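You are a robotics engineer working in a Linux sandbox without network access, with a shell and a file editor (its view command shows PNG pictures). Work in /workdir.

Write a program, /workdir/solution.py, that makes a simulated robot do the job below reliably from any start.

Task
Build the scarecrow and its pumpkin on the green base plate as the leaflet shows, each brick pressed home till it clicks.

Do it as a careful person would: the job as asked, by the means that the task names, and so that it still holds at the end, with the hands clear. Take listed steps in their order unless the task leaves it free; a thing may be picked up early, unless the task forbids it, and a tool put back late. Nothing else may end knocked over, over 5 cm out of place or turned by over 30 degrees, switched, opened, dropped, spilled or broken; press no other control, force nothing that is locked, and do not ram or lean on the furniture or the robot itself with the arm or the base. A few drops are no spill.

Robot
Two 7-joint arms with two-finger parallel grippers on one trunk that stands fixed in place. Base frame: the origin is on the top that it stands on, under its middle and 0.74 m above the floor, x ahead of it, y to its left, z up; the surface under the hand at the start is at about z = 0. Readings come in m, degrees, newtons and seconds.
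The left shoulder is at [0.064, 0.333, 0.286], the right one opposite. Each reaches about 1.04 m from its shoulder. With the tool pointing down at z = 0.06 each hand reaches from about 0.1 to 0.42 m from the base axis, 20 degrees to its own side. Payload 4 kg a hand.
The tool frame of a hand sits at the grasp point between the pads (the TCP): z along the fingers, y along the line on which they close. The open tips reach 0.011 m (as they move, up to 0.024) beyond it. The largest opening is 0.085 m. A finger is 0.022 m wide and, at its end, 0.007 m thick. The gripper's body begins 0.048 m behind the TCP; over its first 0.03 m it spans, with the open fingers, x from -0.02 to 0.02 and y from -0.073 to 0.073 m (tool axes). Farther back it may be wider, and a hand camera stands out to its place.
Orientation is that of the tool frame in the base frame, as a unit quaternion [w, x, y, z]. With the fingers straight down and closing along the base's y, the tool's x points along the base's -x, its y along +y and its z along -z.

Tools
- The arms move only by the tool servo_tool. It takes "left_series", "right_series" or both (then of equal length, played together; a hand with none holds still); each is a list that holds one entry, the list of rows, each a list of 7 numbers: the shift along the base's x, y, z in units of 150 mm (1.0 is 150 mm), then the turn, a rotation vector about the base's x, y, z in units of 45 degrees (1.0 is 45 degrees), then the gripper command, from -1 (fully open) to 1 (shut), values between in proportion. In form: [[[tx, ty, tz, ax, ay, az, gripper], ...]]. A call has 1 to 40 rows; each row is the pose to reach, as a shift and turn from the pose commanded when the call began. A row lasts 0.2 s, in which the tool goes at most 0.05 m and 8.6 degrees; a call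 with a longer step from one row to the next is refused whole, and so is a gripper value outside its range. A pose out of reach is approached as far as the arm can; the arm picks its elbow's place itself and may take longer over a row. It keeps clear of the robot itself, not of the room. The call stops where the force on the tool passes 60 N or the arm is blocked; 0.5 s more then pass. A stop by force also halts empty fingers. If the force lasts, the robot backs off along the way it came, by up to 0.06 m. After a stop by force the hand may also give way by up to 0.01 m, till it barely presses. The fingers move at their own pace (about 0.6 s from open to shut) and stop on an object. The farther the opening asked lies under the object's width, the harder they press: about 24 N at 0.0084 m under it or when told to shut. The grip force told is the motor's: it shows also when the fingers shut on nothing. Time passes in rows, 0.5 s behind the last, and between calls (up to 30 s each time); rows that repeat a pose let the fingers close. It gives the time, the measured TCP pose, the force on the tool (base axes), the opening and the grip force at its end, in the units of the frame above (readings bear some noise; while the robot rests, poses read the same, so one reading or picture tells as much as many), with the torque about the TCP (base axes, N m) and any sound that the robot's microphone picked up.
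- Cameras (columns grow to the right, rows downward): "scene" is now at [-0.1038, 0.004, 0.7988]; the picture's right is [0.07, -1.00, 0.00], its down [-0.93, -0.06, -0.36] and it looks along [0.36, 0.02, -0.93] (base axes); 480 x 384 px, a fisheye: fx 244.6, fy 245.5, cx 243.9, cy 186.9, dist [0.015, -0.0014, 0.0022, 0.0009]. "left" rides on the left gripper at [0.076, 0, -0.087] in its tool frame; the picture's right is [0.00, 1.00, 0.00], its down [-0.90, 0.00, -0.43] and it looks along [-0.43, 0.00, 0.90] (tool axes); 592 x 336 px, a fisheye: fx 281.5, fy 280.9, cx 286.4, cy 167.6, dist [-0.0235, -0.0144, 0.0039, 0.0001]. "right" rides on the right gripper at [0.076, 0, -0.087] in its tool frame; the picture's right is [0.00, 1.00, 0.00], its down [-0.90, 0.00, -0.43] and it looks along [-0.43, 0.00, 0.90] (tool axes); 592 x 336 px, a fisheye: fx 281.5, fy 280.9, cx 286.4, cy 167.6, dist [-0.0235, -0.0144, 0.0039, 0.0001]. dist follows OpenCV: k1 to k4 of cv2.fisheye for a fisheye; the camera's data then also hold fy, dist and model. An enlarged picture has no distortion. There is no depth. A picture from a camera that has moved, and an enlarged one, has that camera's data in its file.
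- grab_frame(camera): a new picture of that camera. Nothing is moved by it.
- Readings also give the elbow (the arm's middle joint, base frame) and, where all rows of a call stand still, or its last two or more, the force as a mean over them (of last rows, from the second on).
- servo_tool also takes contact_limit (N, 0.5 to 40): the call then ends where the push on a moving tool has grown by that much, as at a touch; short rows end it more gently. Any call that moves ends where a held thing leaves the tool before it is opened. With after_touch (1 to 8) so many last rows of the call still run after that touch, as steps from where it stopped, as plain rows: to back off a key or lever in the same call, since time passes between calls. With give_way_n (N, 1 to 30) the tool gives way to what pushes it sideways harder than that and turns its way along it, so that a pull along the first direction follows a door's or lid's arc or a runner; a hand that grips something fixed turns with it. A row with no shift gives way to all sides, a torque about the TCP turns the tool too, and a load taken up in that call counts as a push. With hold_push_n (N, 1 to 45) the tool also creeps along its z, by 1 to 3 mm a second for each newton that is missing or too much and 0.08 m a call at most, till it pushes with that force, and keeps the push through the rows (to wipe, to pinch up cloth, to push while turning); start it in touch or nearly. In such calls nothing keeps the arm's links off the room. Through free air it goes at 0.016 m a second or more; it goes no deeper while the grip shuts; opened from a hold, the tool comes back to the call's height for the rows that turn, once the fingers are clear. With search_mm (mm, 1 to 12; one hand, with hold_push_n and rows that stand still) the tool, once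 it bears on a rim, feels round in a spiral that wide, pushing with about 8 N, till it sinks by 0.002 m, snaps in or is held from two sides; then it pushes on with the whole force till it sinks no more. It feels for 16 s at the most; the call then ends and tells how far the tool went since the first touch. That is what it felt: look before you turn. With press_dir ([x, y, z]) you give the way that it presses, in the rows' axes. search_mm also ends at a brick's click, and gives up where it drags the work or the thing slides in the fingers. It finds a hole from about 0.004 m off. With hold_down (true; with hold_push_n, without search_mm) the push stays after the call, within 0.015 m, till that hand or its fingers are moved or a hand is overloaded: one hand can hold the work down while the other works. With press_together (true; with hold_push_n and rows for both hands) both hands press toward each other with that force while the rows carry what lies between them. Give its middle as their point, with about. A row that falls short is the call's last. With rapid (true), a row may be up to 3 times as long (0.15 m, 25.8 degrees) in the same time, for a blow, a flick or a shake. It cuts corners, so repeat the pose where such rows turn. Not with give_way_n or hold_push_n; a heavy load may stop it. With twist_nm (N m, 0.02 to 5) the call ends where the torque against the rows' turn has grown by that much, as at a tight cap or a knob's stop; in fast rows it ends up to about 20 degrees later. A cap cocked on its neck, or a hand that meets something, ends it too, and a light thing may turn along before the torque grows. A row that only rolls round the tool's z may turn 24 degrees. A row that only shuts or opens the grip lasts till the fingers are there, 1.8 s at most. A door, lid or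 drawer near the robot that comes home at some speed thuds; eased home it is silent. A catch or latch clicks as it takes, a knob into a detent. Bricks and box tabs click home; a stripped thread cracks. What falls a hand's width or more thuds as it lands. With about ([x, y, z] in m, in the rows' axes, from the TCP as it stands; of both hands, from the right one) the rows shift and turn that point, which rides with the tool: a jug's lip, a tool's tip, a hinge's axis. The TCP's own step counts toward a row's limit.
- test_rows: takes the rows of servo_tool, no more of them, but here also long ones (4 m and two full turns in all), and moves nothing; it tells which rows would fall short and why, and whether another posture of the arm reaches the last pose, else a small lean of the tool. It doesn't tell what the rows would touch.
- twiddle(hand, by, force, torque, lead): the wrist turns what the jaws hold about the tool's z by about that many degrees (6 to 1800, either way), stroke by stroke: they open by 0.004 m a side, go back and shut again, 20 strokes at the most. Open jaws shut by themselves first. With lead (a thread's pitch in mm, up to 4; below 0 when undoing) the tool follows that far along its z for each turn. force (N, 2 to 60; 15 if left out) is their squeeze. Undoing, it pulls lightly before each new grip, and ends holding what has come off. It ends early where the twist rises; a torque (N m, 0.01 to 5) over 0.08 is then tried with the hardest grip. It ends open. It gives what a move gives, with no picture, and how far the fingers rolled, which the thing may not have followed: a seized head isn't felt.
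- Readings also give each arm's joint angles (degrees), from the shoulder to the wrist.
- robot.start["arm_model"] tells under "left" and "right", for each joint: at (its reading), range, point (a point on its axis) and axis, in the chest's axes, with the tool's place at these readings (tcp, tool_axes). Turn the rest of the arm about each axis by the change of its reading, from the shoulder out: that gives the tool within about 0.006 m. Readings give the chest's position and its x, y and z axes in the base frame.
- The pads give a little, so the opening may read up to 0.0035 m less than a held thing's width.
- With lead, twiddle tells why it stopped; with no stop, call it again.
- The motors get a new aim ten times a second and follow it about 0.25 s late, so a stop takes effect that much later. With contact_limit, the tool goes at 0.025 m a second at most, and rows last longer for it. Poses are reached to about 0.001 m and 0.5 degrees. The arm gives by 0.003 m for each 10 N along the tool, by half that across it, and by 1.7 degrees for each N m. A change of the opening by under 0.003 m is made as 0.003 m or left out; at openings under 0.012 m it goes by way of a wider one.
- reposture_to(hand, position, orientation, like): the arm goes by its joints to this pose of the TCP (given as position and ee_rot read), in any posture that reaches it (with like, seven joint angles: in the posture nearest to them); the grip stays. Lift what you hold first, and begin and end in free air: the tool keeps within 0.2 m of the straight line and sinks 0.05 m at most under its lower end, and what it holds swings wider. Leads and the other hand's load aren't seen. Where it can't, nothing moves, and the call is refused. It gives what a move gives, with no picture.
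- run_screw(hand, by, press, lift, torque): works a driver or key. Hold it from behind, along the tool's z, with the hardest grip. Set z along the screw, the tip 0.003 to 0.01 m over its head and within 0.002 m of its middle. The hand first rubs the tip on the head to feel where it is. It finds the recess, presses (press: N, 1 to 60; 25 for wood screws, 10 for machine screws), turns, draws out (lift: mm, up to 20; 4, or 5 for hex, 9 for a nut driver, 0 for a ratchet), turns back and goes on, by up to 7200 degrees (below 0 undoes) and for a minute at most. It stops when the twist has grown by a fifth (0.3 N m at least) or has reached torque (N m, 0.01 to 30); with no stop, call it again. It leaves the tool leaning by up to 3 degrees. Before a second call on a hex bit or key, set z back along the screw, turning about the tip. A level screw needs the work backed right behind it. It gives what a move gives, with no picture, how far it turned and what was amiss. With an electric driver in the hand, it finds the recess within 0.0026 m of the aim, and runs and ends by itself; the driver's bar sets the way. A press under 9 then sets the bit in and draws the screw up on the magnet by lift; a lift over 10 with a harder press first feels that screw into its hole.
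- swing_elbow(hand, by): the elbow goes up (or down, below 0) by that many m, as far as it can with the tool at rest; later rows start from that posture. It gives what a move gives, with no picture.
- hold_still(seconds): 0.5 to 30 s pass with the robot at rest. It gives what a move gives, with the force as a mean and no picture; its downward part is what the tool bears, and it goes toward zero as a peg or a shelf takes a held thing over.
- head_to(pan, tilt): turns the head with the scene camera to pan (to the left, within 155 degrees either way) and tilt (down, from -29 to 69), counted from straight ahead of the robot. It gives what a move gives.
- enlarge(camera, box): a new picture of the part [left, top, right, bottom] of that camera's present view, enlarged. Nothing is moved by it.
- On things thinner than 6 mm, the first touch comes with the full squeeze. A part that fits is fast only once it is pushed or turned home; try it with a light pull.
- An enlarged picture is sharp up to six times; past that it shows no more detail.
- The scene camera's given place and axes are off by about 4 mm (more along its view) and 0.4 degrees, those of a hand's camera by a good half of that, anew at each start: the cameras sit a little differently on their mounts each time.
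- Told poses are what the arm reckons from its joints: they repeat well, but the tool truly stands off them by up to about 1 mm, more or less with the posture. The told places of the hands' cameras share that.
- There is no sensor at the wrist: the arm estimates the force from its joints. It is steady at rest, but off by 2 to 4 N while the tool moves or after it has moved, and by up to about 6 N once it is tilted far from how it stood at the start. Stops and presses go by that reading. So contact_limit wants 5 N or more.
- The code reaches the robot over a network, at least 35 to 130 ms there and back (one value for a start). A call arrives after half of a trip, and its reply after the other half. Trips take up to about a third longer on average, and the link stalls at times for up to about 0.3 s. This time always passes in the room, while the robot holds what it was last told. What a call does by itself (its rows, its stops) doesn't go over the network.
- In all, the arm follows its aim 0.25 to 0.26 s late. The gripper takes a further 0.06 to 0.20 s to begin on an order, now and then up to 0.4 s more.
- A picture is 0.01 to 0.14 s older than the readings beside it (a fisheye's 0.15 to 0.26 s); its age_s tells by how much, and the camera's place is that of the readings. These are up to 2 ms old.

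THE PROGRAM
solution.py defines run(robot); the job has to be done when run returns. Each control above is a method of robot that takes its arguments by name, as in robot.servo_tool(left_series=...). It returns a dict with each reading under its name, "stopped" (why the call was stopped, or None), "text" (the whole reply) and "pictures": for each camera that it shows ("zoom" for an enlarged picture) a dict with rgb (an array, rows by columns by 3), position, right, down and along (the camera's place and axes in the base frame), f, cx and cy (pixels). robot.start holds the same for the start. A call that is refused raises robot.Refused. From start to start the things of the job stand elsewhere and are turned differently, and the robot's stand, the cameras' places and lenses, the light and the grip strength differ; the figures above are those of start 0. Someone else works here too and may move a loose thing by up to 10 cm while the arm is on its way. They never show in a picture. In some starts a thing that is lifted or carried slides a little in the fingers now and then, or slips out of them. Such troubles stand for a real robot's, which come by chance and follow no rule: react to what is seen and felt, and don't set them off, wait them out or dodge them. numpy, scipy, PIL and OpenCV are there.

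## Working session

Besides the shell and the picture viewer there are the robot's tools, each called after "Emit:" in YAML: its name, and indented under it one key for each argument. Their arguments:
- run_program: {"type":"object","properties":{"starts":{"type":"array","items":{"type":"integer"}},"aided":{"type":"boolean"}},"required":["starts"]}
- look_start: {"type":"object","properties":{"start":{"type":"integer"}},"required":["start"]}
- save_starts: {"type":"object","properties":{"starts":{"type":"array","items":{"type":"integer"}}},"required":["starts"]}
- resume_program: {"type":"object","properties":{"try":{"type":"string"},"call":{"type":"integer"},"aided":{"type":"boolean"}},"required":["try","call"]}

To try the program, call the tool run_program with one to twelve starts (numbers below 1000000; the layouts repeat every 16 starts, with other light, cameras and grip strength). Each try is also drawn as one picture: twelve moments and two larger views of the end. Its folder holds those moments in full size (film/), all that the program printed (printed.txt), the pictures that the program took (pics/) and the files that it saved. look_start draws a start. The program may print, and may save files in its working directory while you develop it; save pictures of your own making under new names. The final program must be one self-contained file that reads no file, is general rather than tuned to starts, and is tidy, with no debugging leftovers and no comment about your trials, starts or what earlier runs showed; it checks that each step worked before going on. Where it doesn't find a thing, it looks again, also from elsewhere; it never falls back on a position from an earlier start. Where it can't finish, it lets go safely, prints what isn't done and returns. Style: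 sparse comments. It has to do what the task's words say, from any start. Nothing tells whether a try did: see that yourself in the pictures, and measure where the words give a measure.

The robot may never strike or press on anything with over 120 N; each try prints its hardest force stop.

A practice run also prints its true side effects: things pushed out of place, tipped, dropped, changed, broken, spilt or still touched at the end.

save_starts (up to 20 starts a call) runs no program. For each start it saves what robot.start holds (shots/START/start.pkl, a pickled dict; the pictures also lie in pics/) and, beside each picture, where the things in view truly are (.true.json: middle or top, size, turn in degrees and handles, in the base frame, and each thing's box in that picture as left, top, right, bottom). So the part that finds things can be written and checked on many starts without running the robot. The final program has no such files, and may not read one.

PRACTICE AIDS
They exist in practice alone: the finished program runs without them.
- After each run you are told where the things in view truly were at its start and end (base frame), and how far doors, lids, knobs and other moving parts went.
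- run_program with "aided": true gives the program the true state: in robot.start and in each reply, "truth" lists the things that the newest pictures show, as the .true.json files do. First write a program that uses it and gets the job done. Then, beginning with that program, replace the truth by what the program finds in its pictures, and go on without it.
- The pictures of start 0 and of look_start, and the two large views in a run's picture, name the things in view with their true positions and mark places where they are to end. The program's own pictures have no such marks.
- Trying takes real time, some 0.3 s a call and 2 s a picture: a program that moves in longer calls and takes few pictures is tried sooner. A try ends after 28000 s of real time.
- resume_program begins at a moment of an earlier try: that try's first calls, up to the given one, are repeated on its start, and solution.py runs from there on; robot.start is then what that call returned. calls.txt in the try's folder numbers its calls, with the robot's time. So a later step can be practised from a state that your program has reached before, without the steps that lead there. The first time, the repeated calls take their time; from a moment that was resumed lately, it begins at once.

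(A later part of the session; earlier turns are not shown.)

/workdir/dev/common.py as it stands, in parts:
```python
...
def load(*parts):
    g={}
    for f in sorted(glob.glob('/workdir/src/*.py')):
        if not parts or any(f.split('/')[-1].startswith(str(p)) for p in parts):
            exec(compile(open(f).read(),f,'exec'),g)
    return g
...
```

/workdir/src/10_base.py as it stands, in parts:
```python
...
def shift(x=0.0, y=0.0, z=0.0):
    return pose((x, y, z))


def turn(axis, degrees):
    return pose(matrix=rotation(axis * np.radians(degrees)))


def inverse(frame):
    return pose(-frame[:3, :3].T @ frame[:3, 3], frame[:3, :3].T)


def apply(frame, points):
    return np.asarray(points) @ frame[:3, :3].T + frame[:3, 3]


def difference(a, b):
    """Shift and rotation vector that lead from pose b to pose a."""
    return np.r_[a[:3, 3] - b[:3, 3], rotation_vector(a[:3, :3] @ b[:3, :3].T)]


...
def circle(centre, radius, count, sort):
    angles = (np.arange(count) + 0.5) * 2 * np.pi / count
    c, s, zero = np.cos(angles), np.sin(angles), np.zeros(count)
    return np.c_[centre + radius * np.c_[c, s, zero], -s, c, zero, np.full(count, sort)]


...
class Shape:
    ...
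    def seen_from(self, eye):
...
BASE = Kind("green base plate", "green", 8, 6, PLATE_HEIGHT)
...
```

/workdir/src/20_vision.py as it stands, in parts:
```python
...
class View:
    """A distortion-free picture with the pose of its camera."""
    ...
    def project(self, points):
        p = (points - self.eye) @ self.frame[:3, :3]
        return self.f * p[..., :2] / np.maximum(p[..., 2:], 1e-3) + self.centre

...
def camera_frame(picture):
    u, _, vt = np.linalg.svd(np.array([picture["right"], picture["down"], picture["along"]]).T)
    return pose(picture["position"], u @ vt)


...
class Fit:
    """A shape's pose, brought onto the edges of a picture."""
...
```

```bash
cd /workdir && ls -la . src dev runs && cat src/10_base.py
```

```text
.:
total 60
drwxr-xr-x  8 agent agent  4096 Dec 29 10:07 .
drwxr-xr-x 22 root  root   4096 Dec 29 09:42 ..
drwxr-xr-x  2 agent agent  4096 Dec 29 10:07 dev
drwxr-xr-x  2 agent agent  4096 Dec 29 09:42 pics
drwxr-xr-x  8 agent agent  4096 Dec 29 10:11 runs
drwxr-xr-x 28 agent agent  4096 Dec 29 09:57 shots
-rw-r--r--  1 agent agent 23650 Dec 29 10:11 solution.py
drwxr-xr-x  2 agent agent  4096 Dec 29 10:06 src
drwxr-xr-x  3 agent agent  4096 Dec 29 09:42 start0

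dev:
total 20
drwxr-xr-x 2 agent agent 4096 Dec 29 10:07 .
drwxr-xr-x 8 agent agent 4096 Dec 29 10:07 ..
-rw-r--r-- 1 agent agent  588 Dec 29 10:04 common.py
-rw-r--r-- 1 agent agent 1349 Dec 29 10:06 probe2.py
-rw-r--r-- 1 agent agent 3770 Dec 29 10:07 probe_lib.py

runs:
total 32
drwxr-xr-x 8 agent agent 4096 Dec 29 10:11 .
drwxr-xr-x 8 agent agent 4096 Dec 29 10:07 ..
drwxr-xr-x 4 agent agent 4096 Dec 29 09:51 002_start6
drwxr-xr-x 4 agent agent 4096 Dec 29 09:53 003_start6
drwxr-xr-x 4 agent agent 4096 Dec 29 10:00 005_start8
drwxr-xr-x 4 agent agent 4096 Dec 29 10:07 006_start8
drwxr-xr-x 4 agent agent 4096 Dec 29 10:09 007_start8
drwxr-xr-x 4 agent agent 4096 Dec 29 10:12 008_start12

src:
total 28
drwxr-xr-x 2 agent agent  4096 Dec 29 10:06 .
drwxr-xr-x 8 agent agent  4096 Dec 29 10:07 ..
-rw-r--r-- 1 agent agent 10013 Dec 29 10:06 10_base.py
-rw-r--r-- 1 agent agent  6459 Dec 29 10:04 20_vision.py
"""Builds the brick scarecrow and its pumpkin on the green base plate."""
import itertools

import cv2
import numpy as np
from numpy.lib.stride_tricks import sliding_window_view
from scipy.spatial.transform import Rotation

PITCH = 0.016
BRICK_HEIGHT = 0.0192
PLATE_HEIGHT = 0.0064
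STUD_HEIGHT = 0.0042
STUD_RADIUS = 0.0047
HOLE_RADIUS = 0.00285
PLAY = 0.00028
WALL = 0.0016
BOARD_SIZE = (0.66, 0.21, 0.009)
BIN_SIZE = (0.23, 0.21, 0.075)
LEAFLET_WIDTH, LEAFLET_HEIGHT, LEAFLET_RUN = 0.42, 0.265, 0.135
X, Y, Z = np.eye(3)


class Trouble(Exception):
    """A step did not work; the caller may try another way."""


# ---------------------------------------------------------------- poses

def unit(v):
    return v / np.maximum(np.linalg.norm(v, axis=-1, keepdims=True), 1e-12)


def rotation(vector):
    return cv2.Rodrigues(np.asarray(vector, float))[0]


def rotation_vector(matrix):
    return Rotation.from_matrix(matrix[:3, :3]).as_rotvec()


def pose(position=(0, 0, 0), matrix=None):
    result = np.eye(4)
    result[:3, 3] = position
    if matrix is not None:
        result[:3, :3] = matrix
    return result


def shift(x=0.0, y=0.0, z=0.0):
    return pose((x, y, z))


def turn(axis, degrees):
    return pose(matrix=rotation(axis * np.radians(degrees)))


def inverse(frame):
    return pose(-frame[:3, :3].T @ frame[:3, 3], frame[:3, :3].T)


def apply(frame, points):
    return np.asarray(points) @ frame[:3, :3].T + frame[:3, 3]


def difference(a, b):
    """Shift and rotation vector that lead from pose b to pose a."""
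    return np.r_[a[:3, 3] - b[:3, 3], rotation_vector(a[:3, :3] @ b[:3, :3].T)]


def moved(frame, step):
    return pose(frame[:3, 3] + step[:3], rotation(step[3:]) @ frame[:3, :3])


def gap(a, b):
    """Distance in m and angle in degrees between two poses."""
    step = difference(a, b)
    return np.linalg.norm(step[:3]), np.degrees(np.linalg.norm(step[3:]))


def heading(frame):
    return np.degrees(np.arctan2(frame[1, 0], frame[0, 0]))


def lean(frame):
    return np.degrees(np.arccos(np.clip(frame[2, 2], -1, 1)))


def level(frame, z):
    return shift(frame[0, 3], frame[1, 3], z) @ turn(Z, heading(frame))


def wrap(degrees):
    return (degrees + 180) % 360 - 180


# ---------------------------------------------------------------- shapes

class Solid:
    """A box, or a cylinder along its z, about the origin of a frame."""

    def __init__(self, frame, half, cylinder=False):
        self.frame, self.half, self.cylinder = frame, np.asarray(half, float), cylinder

    def placed(self, frame):
        return Solid(frame @ self.frame, self.half, self.cylinder)

    def grown(self, by):
        return Solid(self.frame, self.half + by, self.cylinder)

    def local(self, points):
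        return (points - self.frame[:3, 3]) @ self.frame[:3, :3]

    def distance(self, points):
        p = np.abs(self.local(points))
        if self.cylinder:
            d = np.stack([np.hypot(p[..., 0], p[..., 1]) - self.half[0], p[..., 2] - self.half[2]], -1)
        else:
            d = p - self.half
        return np.linalg.norm(np.maximum(d, 0), axis=-1) + np.minimum(d.max(-1), 0)

    def hides(self, points, eye):
        p = self.local(points)
        ray = self.local(eye) - p
        ray[np.abs(ray) < 1e-9] = 1e-9
        a, b = (-self.half - p) / ray, (self.half - p) / ray
        enter, leave = np.minimum(a, b).max(1), np.maximum(a, b).min(1)
        if self.cylinder:
            square = (ray[:, :2] ** 2).sum(1)
            nearest = -(p[:, :2] * ray[:, :2]).sum(1) / square
            spread = nearest ** 2 - ((p[:, :2] ** 2).sum(1) - self.half[0] ** 2) / square
            spread = np.sqrt(np.maximum(spread, 0))
            enter, leave = np.maximum(enter, nearest - spread), np.minimum(leave, nearest + spread)
        return (enter < leave) & (leave > 0) & (enter < 1)

    def corners(self):
        if self.cylinder:
            angles = np.radians(np.arange(0, 360, 30))
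            signs = [(np.cos(a), np.sin(a), z) for a in angles for z in (-1, 1)]
        else:
            signs = list(itertools.product((-1, 1), repeat=3))
        return apply(self.frame, np.array(signs) * self.half)

    def surface(self, step):
        grids = [np.linspace(-1, 1, int(np.ceil(2 * h / step)) + 1) for h in self.half]
        p = np.stack(np.meshgrid(*grids), -1).reshape(-1, 3)
        p = p[np.abs(p).max(1) > 0.999]
        if self.cylinder:
            p[:, :2] = unit(p[:, :2]) * np.abs(p[:, :2]).max(1, keepdims=True)
        return apply(self.frame, p * self.half)


def block(xs, ys, zs, cylinder=False):
    spans = np.array([xs, ys, zs], float)
    return Solid(pose(spans.mean(1)), np.abs(spans[:, 1] - spans[:, 0]) / 2, cylinder)


def hidden(points, eye, solids):
    result = np.zeros(len(points), bool)
    for solid in solids:
        result |= solid.hides(points, eye)
    return result


EDGE, HOLE, STUD, FLANK, INSIDE = range(5)


def line(a, b, step, sort=EDGE):
    """Samples of an edge: rows of point, direction and sort."""
    a, b = np.array(a, float), np.array(b, float)
    count = max(2, int(round(np.linalg.norm(b - a) / step)))
    points = a + (b - a) * ((np.arange(count) + 0.5) / count)[:, None]
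    return np.c_[points, np.tile(unit(b - a), (count, 1)), np.full(count, sort)]


def polygon(corners, step, sort=EDGE):
    return np.vstack([line(a, b, step, sort) for a, b in zip(corners, np.roll(corners, -1, 0))])


def circle(centre, radius, count, sort):
    angles = (np.arange(count) + 0.5) * 2 * np.pi / count
    c, s, zero = np.cos(angles), np.sin(angles), np.zeros(count)
    return np.c_[centre + radius * np.c_[c, s, zero], -s, c, zero, np.full(count, sort)]


def rectangle(a, b, z):
    return np.array([(a, b, z), (-a, b, z), (-a, -b, z), (a, -b, z)])


class Shape:
    """Edges that show in pictures, and the solids that can hide them."""

    def __init__(self, edges, solids):
        self.edges, self.solids = edges, solids

    def seen_from(self, eye):
        edges = self.edges
        keep = ~hidden(edges[:, :3], eye, [s.grown(-0.00015) for s in self.solids])
        flank = edges[:, 6] == FLANK
        if flank.any():
            points = edges[flank, :3]
            keep[flank] = np.abs((unit(points * [1, 1, 0]) * unit((eye - points) * [1, 1, 0])).sum(1)) < 0.09
        return edges[keep]

    def placed(self, frame):
        edges = self.edges[self.edges[:, 6] != FLANK]
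        edges = np.c_[apply(frame, edges[:, :3]), edges[:, 3:6] @ frame[:3, :3].T, edges[:, 6]]
        return Shape(edges, [s.placed(frame) for s in self.solids])


class Kind:
    """A sort of brick. Its frame lies in the middle of its top face, x along its length."""

    def __init__(self, name, colour, length, width=2, height=BRICK_HEIGHT, cylinder=False):
        self.name, self.colour, self.height, self.cylinder = name, colour, height, cylinder
        self.a, self.b = length * PITCH / 2 - PLAY, width * PITCH / 2 - PLAY
        self.turns = (0, 90, 180, 270) if length == width else (0, 180)
        self.body = block((-self.a, self.a), (-self.b, self.b), (-height, 0), cylinder)
        self.hull = block((-self.a, self.a), (-self.b, self.b), (-height, STUD_HEIGHT), cylinder)
        self.studs = np.array([((i - (length - 1) / 2) * PITCH, (j - (width - 1) / 2) * PITCH, STUD_HEIGHT)
                               for i in range(length) for j in range(width)])
        self.radius = np.hypot(self.a, self.b)
        self.skin = self.hull.surface(0.008)
        rims = [circle(s, HOLE_RADIUS, 14, HOLE) for s in self.studs]
        rims += [circle(s, STUD_RADIUS, 14, STUD) for s in self.studs]
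        self.shape = Shape(np.vstack([self.outline(0.0015)] + rims), [self.body])
        self.sketch = Shape(self.outline(0.003 + self.a / 25), [self.body])

    def outline(self, step):
        a, b, h = self.a, self.b, self.height
        if self.cylinder:
            count = int(2 * np.pi * a / step)
            parts = [circle(Z * z, a, count, EDGE) for z in (0, -h)]
            parts += [line(p, p - Z * h, step, FLANK) for p in circle(Z * 0, a, 36, EDGE)[:, :3]]
        else:
            parts = [polygon(rectangle(a, b, z), step) for z in (0, -h)]
            parts += [line(p, p - Z * h, step) for p in rectangle(a, b, 0)]
        return np.vstack(parts)

    def nearest_twin(self, frame, wanted):
        """The pose of the same brick, by its symmetry, that is closest to the wanted one."""
        return min((frame @ turn(Z, t) for t in self.turns), key=lambda f: gap(f, wanted)[1])


BASE = Kind("green base plate", "green", 8, 6, PLATE_HEIGHT)
FOOT = Kind("brown 2x3 brick", "brown", 3)
LEG = Kind("blue 2x2 brick", "blue", 2)
HIPS = Kind("blue 2x6 brick", "blue", 6)
CHEST = Kind("red 2x4 brick", "red", 4)
ARMS = Kind("red 2x8 brick", "red", 8)
HAND = Kind("yellow 2x2 brick", "yellow", 2)
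ROUND = Kind("orange round brick", "orange", 2, cylinder=True)
BRIM = Kind("black 2x4 plate", "black", 4, height=PLATE_HEIGHT)
HAT = Kind("black 2x2 brick", "black", 2)
KINDS = (BASE, FOOT, LEG, HIPS, CHEST, ARMS, HAND, ROUND, BRIM, HAT)


# ---------------------------------------------------------------- the hand

FULL_OPENING = 0.085
CAMERA_MOUNT = pose((0.0757, 0, -0.087), np.array([Y, (-0.9026, 0, -0.4305), (-0.4305, 0, 0.9026)]).T)


def tip_reach(opening):
    """How far the finger tips stand beyond the TCP."""
    return np.sqrt(0.0575 ** 2 - (0.037 - (FULL_OPENING - opening) / 2) ** 2) - 0.033


def finger_solids(opening):
    y, tip = opening / 2, tip_reach(opening)
    solids = []
    for s in (-1, 1):
        solids += [block((-0.011, 0.011), (s * y, s * (y + 0.0075)), (tip - 0.038, tip)),
                   block((-0.008, 0.008), (s * y, s * (y + 0.015)), (tip - 0.038, tip - 0.016)),
                   block((-0.014, 0.014), (s * y, s * (y + 0.025)), (tip - 0.046, tip - 0.034)),
                   block((-0.02, 0.02), (s * y, s * (y + 0.036)), (-0.048, tip - 0.044))]
    return solids + [block((-0.02, 0.02), (-0.073, 0.073), (-0.095, -0.048))]
```

```bash
cd /workdir && cat src/20_vision.py && cat dev/common.py dev/probe_lib.py dev/probe2.py && cat solution.py | tail -80 && head -60 runs/008_start12/printed.txt
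```

```text
# ---------------------------------------------------------------- pictures

class View:
    """A distortion-free picture with the pose of its camera."""

    def __init__(self, rgb, frame, f, cx, cy):
        self.rgb, self.frame, self.f, self.centre = rgb, frame, f, np.array([cx, cy])
        self.eye = frame[:3, 3]
        self.smooth = cv2.GaussianBlur(rgb.astype(np.float32), (0, 0), 0.8)
        self.screens = []

    def project(self, points):
        p = (points - self.eye) @ self.frame[:3, :3]
        return self.f * p[..., :2] / np.maximum(p[..., 2:], 1e-3) + self.centre

    def rays(self, pixels):
        flat = (np.asarray(pixels, float) - self.centre) / self.f
        return np.concatenate([flat, np.ones_like(flat[..., :1])], -1) @ self.frame[:3, :3].T

    def on_plane(self, pixels, z):
        rays = self.rays(pixels)
        return self.eye + rays * (z - self.eye[2]) / np.minimum(rays[..., 2:], -1e-3)

    def contains(self, pixels, margin=2):
        return ((pixels > margin) & (pixels < np.array(self.rgb.shape[1::-1]) - 1 - margin)).all(-1)

    def shows(self, points):
        return self.contains(self.project(points)) & ~hidden(points, self.eye, self.screens)

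    def grain(self, point):
        """Metres per pixel at a point."""
        return (point - self.eye) @ self.frame[:3, 2] / self.f

    def sample(self, image, pixels):
        pixels = pixels.astype(np.float32)
        return cv2.remap(image, pixels[..., 0], pixels[..., 1], cv2.INTER_LINEAR, borderMode=cv2.BORDER_REPLICATE)

    def patch(self, point, grain, half):
        """The view turned toward a point and resampled to a given grain."""
        along = unit(point - self.eye)
        right = unit(np.cross(self.frame[:3, 1], along))
        frame = pose(self.eye, np.c_[right, np.cross(along, right), along])
        f = np.linalg.norm(point - self.eye) / grain
        grid = (np.mgrid[-half:half + 1, -half:half + 1][::-1].transpose(1, 2, 0)) / f
        points = self.eye + np.dstack([grid, np.ones(grid.shape[:2])]) @ frame[:3, :3].T
        source = self.rgb.astype(np.float32)
        if grain > 1.3 * self.grain(point):
            source = cv2.GaussianBlur(source, (0, 0), 0.4 * grain / self.grain(point))
        result = View(self.sample(source, self.project(points)), frame, f, half, half)
        result.screens = self.screens
        return result


def camera_frame(picture):
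    u, _, vt = np.linalg.svd(np.array([picture["right"], picture["down"], picture["along"]]).T)
    return pose(picture["position"], u @ vt)


def edge_offsets(view, frame, edges, reach):
    """For each edge sample: pixel, normal, offset to the best edge nearby, and that edge's clearness."""
    points = apply(frame, edges[:, :3])
    pixels = view.project(points)
    along = view.project(points + edges[:, 3:6] @ frame[:3, :3].T * 1e-4) - pixels
    along = unit(along)
    normal = np.c_[along[:, 1], -along[:, 0]]
    steps = np.arange(-int(reach) - 3, int(reach) + 4)
    grid = pixels[:, None] + steps[:, None] * normal[:, None]
    strips = [view.sample(view.smooth, grid + side * along[:, None]) for side in (-1.2, 0, 1.2)]
    profile = sum(strips) / 3
    slope = (profile[:, 2:] - profile[:, :-2]) / 2
    across = np.linalg.norm(slope, axis=2)
    lengthwise = np.linalg.norm(strips[2] - strips[0], axis=2)[:, 1:-1] / 2.4
    clear = np.maximum(across - 1.2 * lengthwise, 0) / (np.linalg.norm(profile[:, 1:-1], axis=2) + 25)
    clear = clear ** 2 / (clear ** 2 + 0.014 ** 2)
    holes = edges[:, 6] == HOLE
    clear[holes] *= slope[holes].sum(2) < 0
    peak = (across[:, 1:-1] >= across[:, :-2]) & (across[:, 1:-1] > across[:, 2:])
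    merit = peak * clear[:, 1:-1] * np.exp(-0.5 * (steps[2:-2] / (0.7 * reach)) ** 2)
    rows, best = np.arange(len(edges)), merit.argmax(1) + 1
    before, at, after = (across[rows, best + k] for k in (-1, 0, 1))
    offset = steps[1:-1][best] + 0.5 * (before - after) / np.minimum(before - 2 * at + after, -1e-6)
    return pixels, normal, offset, clear[rows, best] * peak[rows, best - 1]


class Fit:
    """A shape's pose, brought onto the edges of a picture."""

    def __init__(self, view, shape, guess, slack, reach=0.002):
        self.view, self.shape, self.frame = view, shape, guess
        self.support = np.zeros(5)
        self.shown = 0.0
        grain = view.grain(guess[:3, 3])
        self.tight = max(0.7, 0.00015 / grain)
        stiffness = np.diag(1 / np.r_[slack[:3], np.radians(slack[3:])] ** 2)
        reach = max(reach / grain, 2.5)
        for span in np.r_[np.geomspace(reach, 2.5 * self.tight, 5), 2.5 * self.tight]:
            edges = self.visible_edges()
            if len(edges) < 20:
                return
            pixels, normal, offset, clear = edge_offsets(view, self.frame, edges, span)
            targets = pixels + normal * offset[:, None]
            weight = clear * np.where(edges[:, 6] == STUD, 0.3, 1.0)
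            for scale in (0.6 * span, 0.35 * span, 0.25 * span):
                points = apply(self.frame, edges[:, :3])
                error = ((targets - view.project(points)) * normal).sum(1)
                depth = (points - view.eye) @ view.frame[:3, 2]
                slant = -((pixels - view.centre) * normal).sum(1)
                pull = np.c_[view.f * normal, slant] / depth[:, None] @ view.frame[:3, :3].T
                jacobian = np.c_[pull, np.cross(points - self.frame[:3, 3], pull)]
                w = weight / (1 + (error / scale) ** 2) ** 2 / (3 * scale) ** 2
                self.information = jacobian.T @ (jacobian * w[:, None])
                force = jacobian.T @ (w * error) + stiffness @ difference(guess, self.frame)
                self.frame = moved(self.frame, np.linalg.solve(self.information + stiffness, force))
        self.measure()

    def visible_edges(self):
        edges = self.shape.seen_from(apply(inverse(self.frame), self.view.eye))
        shown = self.view.shows(apply(self.frame, edges[:, :3]))
        self.shown = shown.mean()
        return edges[shown]

    def measure(self):
        edges = self.visible_edges()
        if len(edges) >= 20:
            _, _, offset, clear = edge_offsets(self.view, self.frame, edges, 2.5 * self.tight)
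            hit = clear * np.exp(-0.5 * (offset / (1.3 * self.tight)) ** 2)
            sorts = np.where(edges[:, 6] == FLANK, EDGE, edges[:, 6])
            self.support = np.array([hit[sorts == s].sum() / max((sorts == s).sum(), 8) for s in range(5)])
import sys,glob,pickle,time,json
def load(*parts):
    g={}
    for f in sorted(glob.glob('/workdir/src/*.py')):
        if not parts or any(f.split('/')[-1].startswith(str(p)) for p in parts):
            exec(compile(open(f).read(),f,'exec'),g)
    return g
NAMES={'green base plate':'BASE','brown two-by-three brick':'FOOT','blue two-by-two brick':'LEG','blue two-by-six brick':'HIPS','red two-by-four brick':'CHEST','red two-by-eight brick':'ARMS','yellow two-by-two brick':'HAND','orange round brick':'ROUND','black two-by-four building plate':'BRIM','black two-by-two brick':'HAT'}
import numpy as np, cv2, pickle, time
from scipy.spatial.transform import Rotation as Rot
def q2R(q): return Rot.from_quat([q[1],q[2],q[3],q[0]]).as_matrix()
def R2q(R):
    x,y,z,w=Rot.from_matrix(R).as_quat(); return [w,x,y,z]
def Rz(a): return Rot.from_euler('z',a,degrees=True).as_matrix()
def Ry(a): return Rot.from_euler('y',a,degrees=True).as_matrix()
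DOWN=np.diag([-1.,1,-1])
ABASE={'left':np.array([.06,.33]),'right':np.array([.06,-.33])}
def wrap(a): return (a+180)%360-180
def split(R):
    z=R[:,2]; ax=np.cross([0,0,-1.],z); s=np.linalg.norm(ax)
    sw=ax/s*np.arctan2(s,-z[2]) if s>1e-9 else np.zeros(3)
    M=Rot.from_rotvec(-sw).as_matrix()@R@DOWN
    return sw,np.degrees(np.arctan2(M[1,0],M[0,0]))
def join(sw,psi): return Rot.from_rotvec(sw).as_matrix()@Rz(psi)@DOWN
def gcmd(w): return float(np.clip(1-2*w/0.085,-1,1))
class P:
    def __init__(s,robot):
        s.r=robot; s.last=robot.start; s.log=[]
        s.cmd={h:(np.array(s.last[h+'_position']),q2R(s.last[h+'_ee_rot'])) for h in('left','right')}
        s.g={h:gcmd(s.last[h+'_width']) if s.last[h+'_grasp_force']<5 else 1. for h in('left','right')}
    def az(s,h,p):
        d=p[:2]-ABASE[h]; return np.degrees(np.arctan2(d[1],d[0]))
    def go(s,h,p,R,g=None,v=0.045,w=8,hold=1,**kw):
        p=np.array(p,float); p0,R0=s.cmd[h]; g=s.g[h] if g is None else g
        sw0,ps0=split(R0); sw1,ps1=split(R)
        q7=s.last[h+'_joint angles'][6]*(-1 if h=='left' else 1)
        ph0=q7+wrap(ps0+180-s.az(h,p0)-q7); ph1=wrap(ps1+180-s.az(h,p))
        dps=ph1-ph0+s.az(h,p)-s.az(h,p0)
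        if abs(wrap(dps))<15: dps=wrap(dps)
        n=int(max(1,np.ceil(np.linalg.norm(p-p0)/v),np.ceil(np.hypot(abs(dps),np.degrees(np.linalg.norm(sw1-sw0)))*1.05/w)))
        rows=[];prev=np.zeros(3)
        for k in list(range(1,n+1))+[n]*hold:
            Rk=join(sw0+(sw1-sw0)*k/n,ps0+dps*k/n)
            rv=Rot.from_matrix(Rk@R0.T).as_rotvec(degrees=True)
            rows.append((p0+(p-p0)*k/n,Rk))
        while rows:
            part,rows=rows[:20] if abs(dps)>150 else rows[:40],rows[20:] if abs(dps)>150 else rows[40:]
            p0,R0=s.cmd[h]
            rr=[[float(x) for x in (*((a-p0)/.15),*(Rot.from_matrix(b@R0.T).as_rotvec(degrees=True)/45),g)] for a,b in part]
            s.last=s.r.servo_tool(**{h+'_series':[rr]},**kw)
            s.cmd[h]=part[-1]; s.g[h]=g
            if s.last['stopped'] or kw:
                s.sync(h); break
        return s.last
    def sync(s,h):
        s.cmd[h]=(np.array(s.last[h+'_position']),q2R(s.last[h+'_ee_rot']))
    def say(s,h,tag=''):
        L=s.last; o='right' if h=='left' else 'left'
        extra=[l for l in L['text'].split('\n') if not l.startswith(('time','left_','right_','chest','head','left joints','right joints'))]
        print(tag,'t',L['time'],'p',L[h+'_position'],'err',np.round((np.array(L[h+'_position'])-s.cmd[h][0])*1e3,1),np.round(Rot.from_matrix(q2R(L[h+'_ee_rot'])@s.cmd[h][1].T).as_rotvec(degrees=True),2),'F',L[h+'_wrist_force'],'w',L[h+'_width'],L[h+'_grasp_force'],'q',L[h+'_joint angles'],[e[:90] for e in extra] or '')
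    def zoom(s,h,pt,rad,tag):
        L=s.last; R=q2R(L[h+'_ee_rot']); p=np.array(L[h+'_position'])
        c=R.T@(np.array(pt)-p)-[0.076,0,-0.087]
        x,y,z=c[1],c@[-.9026,0,-.4305],c@[-.4305,0,.9026]
        r=np.hypot(x,y); th=np.arctan2(r,z); k=281.5*th*(1-.0235*th**2-.0144*th**4)/max(r,1e-9)
        u,v=286.4+k*x,167.6+k*y; hw=281.5*rad/np.linalg.norm(c)
        r=s.r.enlarge(camera=h,box=[int(max(0,u-hw)),int(max(0,v-hw)),int(min(591,u+hw)),int(min(335,v+hw))])
        s.log.append(dict(tag=tag,hand=h,pic=r['pictures']['zoom'],truth=r.get('truth'),read={k:v for k,v in L.items() if k not in('pictures','truth','text')}))
    def dump(s): pickle.dump(s.log,open('log.pkl','wb'))
def look(p,h,pt,rad,tag,w=None):
    p.zoom(h,pt,rad,tag); c=p.log[-1]['pic']
    cf=camera_frame(c); tool=cf@inverse(CAMERA_MOUNT)
    cf=cf@CAL
    v=View(c['rgb'],cf,c['f'],c['cx'],c['cy'])
    v.screens=[s.placed(tool).grown(0.0005) for s in finger_solids(p.last[h+'_width'])]
    return v,tool
def fit2(v,sh,g,sl=(.005,.005,.005,5,5,5),r=0.003):
    f=Fit(v,sh,g,sl,r); return Fit(v,sh,f.frame,sl,0.001)
def goT(p,h,T,**k): return p.go(h,T[:3,3],T[:3,:3],**k)
def cmdT(p,h): return pose(*p.cmd[h])
def f3(d): return np.round(np.r_[d[:3]*1e3,np.degrees(d[3:])],2)
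CAL=np.eye(4)
FLIP=pose(matrix=DOWN)
def calibrate(p,h,g,psis):
    global CAL
    from scipy.optimize import least_squares
    obs=[]
    for psi in psis:
        p.go(h,[g[0,3],g[1,3],0.11],Rz(psi)@DOWN,hold=2)
        v,tool=look(p,h,g[:3,3],0.085,'plate'); f=fit2(v,BASE.shape,shift(z=-.004)@g,r=.004); obs.append((v.frame,inverse(v.frame)@f.frame))
    def res(x):
        C=moved(np.eye(4),x[:6]); G=shift(x[6],x[7],0.0154)@turn(Z,x[8])
        return np.r_[np.concatenate([difference(a@C@b,G)/[3e-4,3e-4,3e-4,.004,.004,.002] for a,b in obs]),x[:3]/.004,x[3:6]/.005]
    s=least_squares(res,[0]*6+[g[0,3],g[1,3],heading(g)],x_scale=[1e-3]*8+[.1]); print('cal',f3(s.x[:6]),np.round(s.fun,1))
    CAL=moved(np.eye(4),s.x[:6]); return shift(s.x[6],s.x[7],0.0154)@turn(Z,s.x[8])
            rr=[[float(x) for x in (*((a-p0)/.15),*(Rot.from_matrix(b@R0.T).as_rotvec(degrees=True)/45),g)] for a,b in part]
            s.last=s.r.servo_tool(**{h+'_series':[rr]},**kw)
            s.cmd[h]=part[-1]; s.g[h]=g
            if s.last['stopped'] or kw:
                s.sync(h); break
        return s.last
    def sync(s,h):
        s.cmd[h]=(np.array(s.last[h+'_position']),q2R(s.last[h+'_ee_rot']))
    def say(s,h,tag=''):
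        L=s.last; o='right' if h=='left' else 'left'
        extra=[l for l in L['text'].split('\n') if not l.startswith(('time','left_','right_','chest','head','left joints','right joints'))]
        print(tag,'t',L['time'],'p',L[h+'_position'],'err',np.round((np.array(L[h+'_position'])-s.cmd[h][0])*1e3,1),np.round(Rot.from_matrix(q2R(L[h+'_ee_rot'])@s.cmd[h][1].T).as_rotvec(degrees=True),2),'F',L[h+'_wrist_force'],'w',L[h+'_width'],L[h+'_grasp_force'],'q',L[h+'_joint angles'],[e[:90] for e in extra] or '')
    def zoom(s,h,pt,rad,tag):
        L=s.last; R=q2R(L[h+'_ee_rot']); p=np.array(L[h+'_position'])
        c=R.T@(np.array(pt)-p)-[0.076,0,-0.087]
        x,y,z=c[1],c@[-.9026,0,-.4305],c@[-.4305,0,.9026]
        r=np.hypot(x,y); th=np.arctan2(r,z); k=281.5*th*(1-.0235*th**2-.0144*th**4)/max(r,1e-9)
        u,v=286.4+k*x,167.6+k*y; hw=281.5*rad/np.linalg.norm(c)
        r=s.r.enlarge(camera=h,box=[int(max(0,u-hw)),int(max(0,v-hw)),int(min(591,u+hw)),int(min(335,v+hw))])
        s.log.append(dict(tag=tag,hand=h,pic=r['pictures']['zoom'],truth=r.get('truth'),read={k:v for k,v in L.items() if k not in('pictures','truth','text')}))
    def dump(s): pickle.dump(s.log,open('log.pkl','wb'))
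def look(p,h,pt,rad,tag,w=None):
    p.zoom(h,pt,rad,tag); c=p.log[-1]['pic']
    cf=camera_frame(c); tool=cf@inverse(CAMERA_MOUNT)
    cf=cf@CAL
    v=View(c['rgb'],cf,c['f'],c['cx'],c['cy'])
    v.screens=[s.placed(tool).grown(0.0005) for s in finger_solids(p.last[h+'_width'])]
    return v,tool
def fit2(v,sh,g,sl=(.005,.005,.005,5,5,5),r=0.003):
    f=Fit(v,sh,g,sl,r); return Fit(v,sh,f.frame,sl,0.001)
def goT(p,h,T,**k): return p.go(h,T[:3,3],T[:3,:3],**k)
def cmdT(p,h): return pose(*p.cmd[h])
def f3(d): return np.round(np.r_[d[:3]*1e3,np.degrees(d[3:])],2)
CAL=np.eye(4)
FLIP=pose(matrix=DOWN)
def calibrate(p,h,g,psis):
    global CAL
    from scipy.optimize import least_squares
    obs=[]
    for psi in psis:
        p.go(h,[g[0,3],g[1,3],0.11],Rz(psi)@DOWN,hold=2)
        v,tool=look(p,h,g[:3,3],0.085,'plate'); f=fit2(v,BASE.shape,shift(z=-.004)@g,r=.004); obs.append((v.frame,inverse(v.frame)@f.frame))
    def res(x):
        C=moved(np.eye(4),x[:6]); G=shift(x[6],x[7],0.0154)@turn(Z,x[8])
        return np.r_[np.concatenate([difference(a@C@b,G)/[3e-4,3e-4,3e-4,.004,.004,.002] for a,b in obs]),x[:3]/.004,x[3:6]/.005]
    s=least_squares(res,[0]*6+[g[0,3],g[1,3],heading(g)],x_scale=[1e-3]*8+[.1]); print('cal',f3(s.x[:6]),np.round(s.fun,1))
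    CAL=moved(np.eye(4),s.x[:6]); return shift(s.x[6],s.x[7],0.0154)@turn(Z,s.x[8])
def run(robot):
    np.set_printoptions(suppress=True,linewidth=200)
    p=P(robot); T=robot.start['truth']; h='left'
    pl=T[0]; G=shift(*pl['centre'][:2],0.0154)@turn(Z,pl['yaw'])
    p.go(h,[0.3,-0.15,0.2],Rz(0)@DOWN)
    G=calibrate(p,h,G,(0,90,180))
    A=pose([G[0,3],G[1,3],0.08],Rz(150)@DOWN); goT(p,h,A)
    def m(tag):
        v,tool=look(p,h,G[:3,3],0.06,tag); g=fit2(v,BASE.shape,G,(.005,.005,.005,5,5,5),r=0.002)
        true=G@inverse(g.frame)@tool; L=p.last; told=pose(L[h+'_position'],q2R(L[h+'_ee_rot']))
        c=cmdT(p,h); print('%-8s'%tag,'true-cmd',f3(difference(true,c))[[0,1,2,5]],'cam-cmd',f3(difference(tool,c))[[0,1,2,5]],'told-cmd',f3(difference(told,c))[[0,1,2,5]])
    m('first'); m('again')
    p.last=robot.hold_still(seconds=2); m('still')
    for k in range(3): goT(p,h,A,hold=0); m('zero')
    goT(p,h,A,hold=8); m('zero8')
    for d in (.3,.6,.9,.6,.3,0): goT(p,h,shift(y=d/1e3)@A,hold=0); m('y%.1f'%d)
    for k in range(3):
        goT(p,h,shift(z=0.012)@A,hold=0); goT(p,h,A,v=0.003,hold=0); m('down')
    for k in range(3):
        goT(p,h,shift(z=0.012)@A,hold=0); goT(p,h,A,v=0.001,hold=3); m('slow')
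    for k in range(2):
        goT(p,h,shift(y=0.012)@A,hold=0); goT(p,h,A,v=0.003,hold=0); m('from y+')
        goT(p,h,shift(y=-0.012)@A,hold=0); goT(p,h,A,v=0.003,hold=0); m('from y-')
    t=time.time()
    goT(p,h,shift(z=0.2)@A); p.say(h,'up')
    r=p.last=robot.swing_elbow(hand=h,by=0.3); p.say(h,'swing'); print(r['left_elbow'],time.time()-t)
    r=p.last=robot.reposture_to(hand=h,position=[0.45,0.1,0.35],orientation=R2q(Rz(150)@DOWN),like=[30,20,0,90,0,70,0]); p.cmd[h]=(np.array([.45,.1,.35]),Rz(150)@DOWN); p.say(h,'rep'); print(time.time()-t)
    goT(p,h,cmdT(p,h)); p.say(h,'zero')
    try:
        r=p.last=robot.reposture_to(hand=h,position=[0.06,0.75,0.35],orientation=R2q(Rz(270)@DOWN),like=[-90,10,0,100,0,70,0]); p.sync(h); p.say(h,'rep'); print(time.time()-t)
    except robot.Refused as e: print('refused',e)
    print(robot.test_rows(left_series=[[[0,0,-1,0,0,0,-1]]])['text'])
    p.dump()
cal [ 1.67  6.75  0.53  1.37 -0.24 -0.14] [  2.3   3.6 -12.1  -0.8  -2.   -0.8   1.4  -6.   19.9  -5.6  -1.7  -0.8  -3.6   2.4  -7.9  -3.5   8.2   1.6   0.4   1.7   0.1   4.8  -0.8  -0.5]
first    true-cmd [-0.49 -1.11 -5.53 -0.06] cam-cmd [-0.16  0.62 -0.02  0.1 ] told-cmd [ 0.05 -0.12  0.    0.09]
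again    true-cmd [-0.37 -1.51 -2.03 -0.35] cam-cmd [-0.17  0.58  0.16  0.13] told-cmd [ 0.05 -0.12  0.    0.09]
still    true-cmd [-0.4  -1.8  -2.17 -0.36] cam-cmd [-0.18  0.64  0.15  0.16] told-cmd [-0.05 -0.22  0.2   0.2 ]
zero     true-cmd [-0.45 -1.82 -2.12 -0.35] cam-cmd [-0.18  0.64  0.15  0.16] told-cmd [-0.05 -0.22  0.2   0.2 ]
zero     true-cmd [-0.48 -1.87 -1.65 -0.36] cam-cmd [-0.18  0.64  0.15  0.16] told-cmd [-0.05 -0.22  0.2   0.2 ]
zero     true-cmd [-0.42 -1.8  -2.32 -0.34] cam-cmd [-0.18  0.64  0.15  0.16] told-cmd [-0.05 -0.22  0.2   0.2 ]
zero8    true-cmd [-0.5  -1.77 -2.61 -0.31] cam-cmd [-0.18  0.64  0.15  0.16] told-cmd [-0.05 -0.22  0.2   0.2 ]
y0.3     true-cmd [-0.9  -1.84 -0.55 -0.02] cam-cmd [-0.18  0.34  0.15  0.16] told-cmd [-0.05 -0.52  0.2   0.2 ]
y0.6     true-cmd [-0.54 -1.01 -5.11  0.07] cam-cmd [-0.06  0.72  0.23  0.15] told-cmd [-0.15  0.38  0.2   0.2 ]
y0.9     true-cmd [-0.62 -1.44 -4.11 -0.01] cam-cmd [-0.06  0.44  0.14  0.15] told-cmd [-0.15  0.08  0.1   0.2 ]
y0.6     true-cmd [-0.59 -1.12 -4.49  0.01] cam-cmd [-0.06  0.74  0.14  0.15] told-cmd [-0.15  0.38  0.1   0.2 ]
y0.3     true-cmd [-0.17 -1.06 -2.69 -0.33] cam-cmd [-0.06  1.04  0.14  0.15] told-cmd [-0.15  0.68  0.1   0.2 ]
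y0.0     true-cmd [-0.91 -1.71 -0.61 -0.02] cam-cmd [-0.18  0.49 -0.13  0.16] told-cmd [-0.45 -0.12  0.1   0.2 ]
down     true-cmd [ 0.1  -0.49 -5.9   0.12] cam-cmd [ 0.57  1.1  -0.58  0.16] told-cmd [ 0.75  0.58 -0.3   0.2 ]
down     true-cmd [ 0.16 -0.14 -5.72  0.25] cam-cmd [0.29 0.66 0.29 0.17] told-cmd [ 0.45 -0.12  0.1   0.2 ]
down     true-cmd [-0.03 -1.46 -2.67 -0.33] cam-cmd [0.2  0.78 0.19 0.16] told-cmd [-0.05 -0.12  0.    0.2 ]
slow     true-cmd [-0.57 -1.05 -0.11 -0.08] cam-cmd [0.13 1.05 0.65 0.16] told-cmd [0.15 0.28 0.4  0.2 ]
slow     true-cmd [-0.32 -1.28 -2.1  -0.36] cam-cmd [-0.06  1.15  0.65  0.16] told-cmd [-0.05  0.28  0.4   0.2 ]
slow     true-cmd [ 0.04 -1.39 -1.52 -0.46] cam-cmd [0.23 1.15 0.36 0.17] told-cmd [0.35 0.18 0.2  0.2 ]
from y+  true-cmd [ 0.01 -1.41 -2.04 -0.38] cam-cmd [ 0.31  1.11 -0.    0.17] told-cmd [ 0.25  0.18 -0.1   0.2 ]
from y-  true-cmd [-0.59 -0.81 -0.54 -0.04] cam-cmd [0.12 1.08 0.83 0.16] told-cmd [0.15 0.18 0.8  0.2 ]
from y+  true-cmd [-0.47 -0.22 -2.84  0.13] cam-cmd [-0.18  1.1   0.48  0.17] told-cmd [-0.05  0.48  0.3   0.2 ]
from y-  true-cmd [-1.35 -1.2   0.05 -0.04] cam-cmd [0.04 1.31 0.43 0.14] told-cmd [0.25 0.38 0.2  0.2 ]
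up t 59.1 p [0.3276, -0.2125, 0.2808] err [0.2 0.3 0.8] [ 0.08 -0.14  0.2 ] F [-0.7, -0.1, 2.1] w 0.0851 0.0 q [77.8, 46.0, 38.8, 47.3, -26.7, 93.3, -20.5] 
swing t 60.8 p [0.3274, -0.2125, 0.2803] err [0.  0.3 0.3] [ 0.11 -0.03  0.2 ] F [1.6, 0.3, 0.6] w 0.0851 0.1 q [68.8, 43.7, 13.5, 46.7, -9.2, 90.4, -29.2] ['left hand out of reach, approached as far as the arm can: row 1']
[0.1708, 0.0599, 0.589] 2.6696596145629883
rep t 63.3 p [0.45, 0.1008, 0.3507] err [0.  0.8 0.7] [-0.11  0.03 -0.02] F [0.5, 0.6, 0.4] w 0.0851 0.0 q [29.8, 19.3, -0.7, 74.9, 0.2, 85.8, -0.5] 
4.719178915023804
zero t 64.2 p [0.4502, 0.1004, 0.3504] err [0.2 0.4 0.4] [ 0.03  0.11 -0.02] F [0.5, 0.2, 0.5] w 0.0851 0.1 q [29.9, 19.4, -0.6, 74.8, 0.2, 85.9, -0.6] 
rep t 69.8 p [0.0593, 0.7502, 0.3503] err [0. 0. 0.] [0. 0. 0.] F [0.9, -0.2, 1.1] w 0.0851 0.1 q [-77.9, 14.9, 17.0, 81.4, -4.6, 84.5, 4.7] 
9.110691547393799
every row is in reach
```

```bash
cd /workdir && cat > /tmp/v8.py <<'EOF'
import sys; sys.path.insert(0,'/workdir/dev')
from common import *
globals().update(load())
L=pickle.load(open('runs/008_start12/log.pkl','rb'))
ims=[]
for e in L[:4]:
    c=e['pic']; cf=camera_frame(c); v=View(c['rgb'],cf,c['f'],c['cx'],c['cy'])
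    pl=[t for t in e['truth'] if 'green' in t['name']][0]
    G=shift(*pl['centre'][:2],0.0154)@turn(Z,pl['yaw'])
    im=c['rgb'].copy()
    ed=BASE.shape.seen_from(apply(inverse(G),v.eye))
    for p in v.project(apply(G,ed[:,:3])): cv2.circle(im,(int(round(p[0])),int(round(p[1]))),0,(255,0,0),-1)
    f=Fit(v,BASE.shape,shift(z=-.004)@G,(.005,.005,.005,5,5,5),.004); f=Fit(v,BASE.shape,f.frame,(.005,.005,.005,5,5,5),.001)
    print(np.round(f.support,2),np.round(difference(f.frame,G)*[1e3,1e3,1e3,57,57,57],2))
    for p in v.project(apply(f.frame,ed[:,:3])): cv2.circle(im,(int(round(p[0])),int(round(p[1]))),0,(255,255,0),-1)
    ims.append(im)
cv2.imwrite('/tmp/a.png',np.vstack([np.hstack(ims[:2]),np.hstack(ims[2:])])[...,::-1])
EOF
python3 /tmp/v8.py
```

```text
[0.4  0.1  0.17 0.   0.  ] [-0.81 -0.5  -4.3   0.09 -1.82 -0.2 ]
[0.93 0.92 0.88 0.   0.  ] [ 1.61 -4.67  5.18  0.09 -0.11 -0.21]
[0.42 0.17 0.24 0.   0.  ] [ 1.13  0.75 -3.07 -1.08  3.23  0.07]
[0.38 0.15 0.23 0.   0.  ] [ 1.95 -0.34 -0.76 -2.19  2.33  0.99]
```

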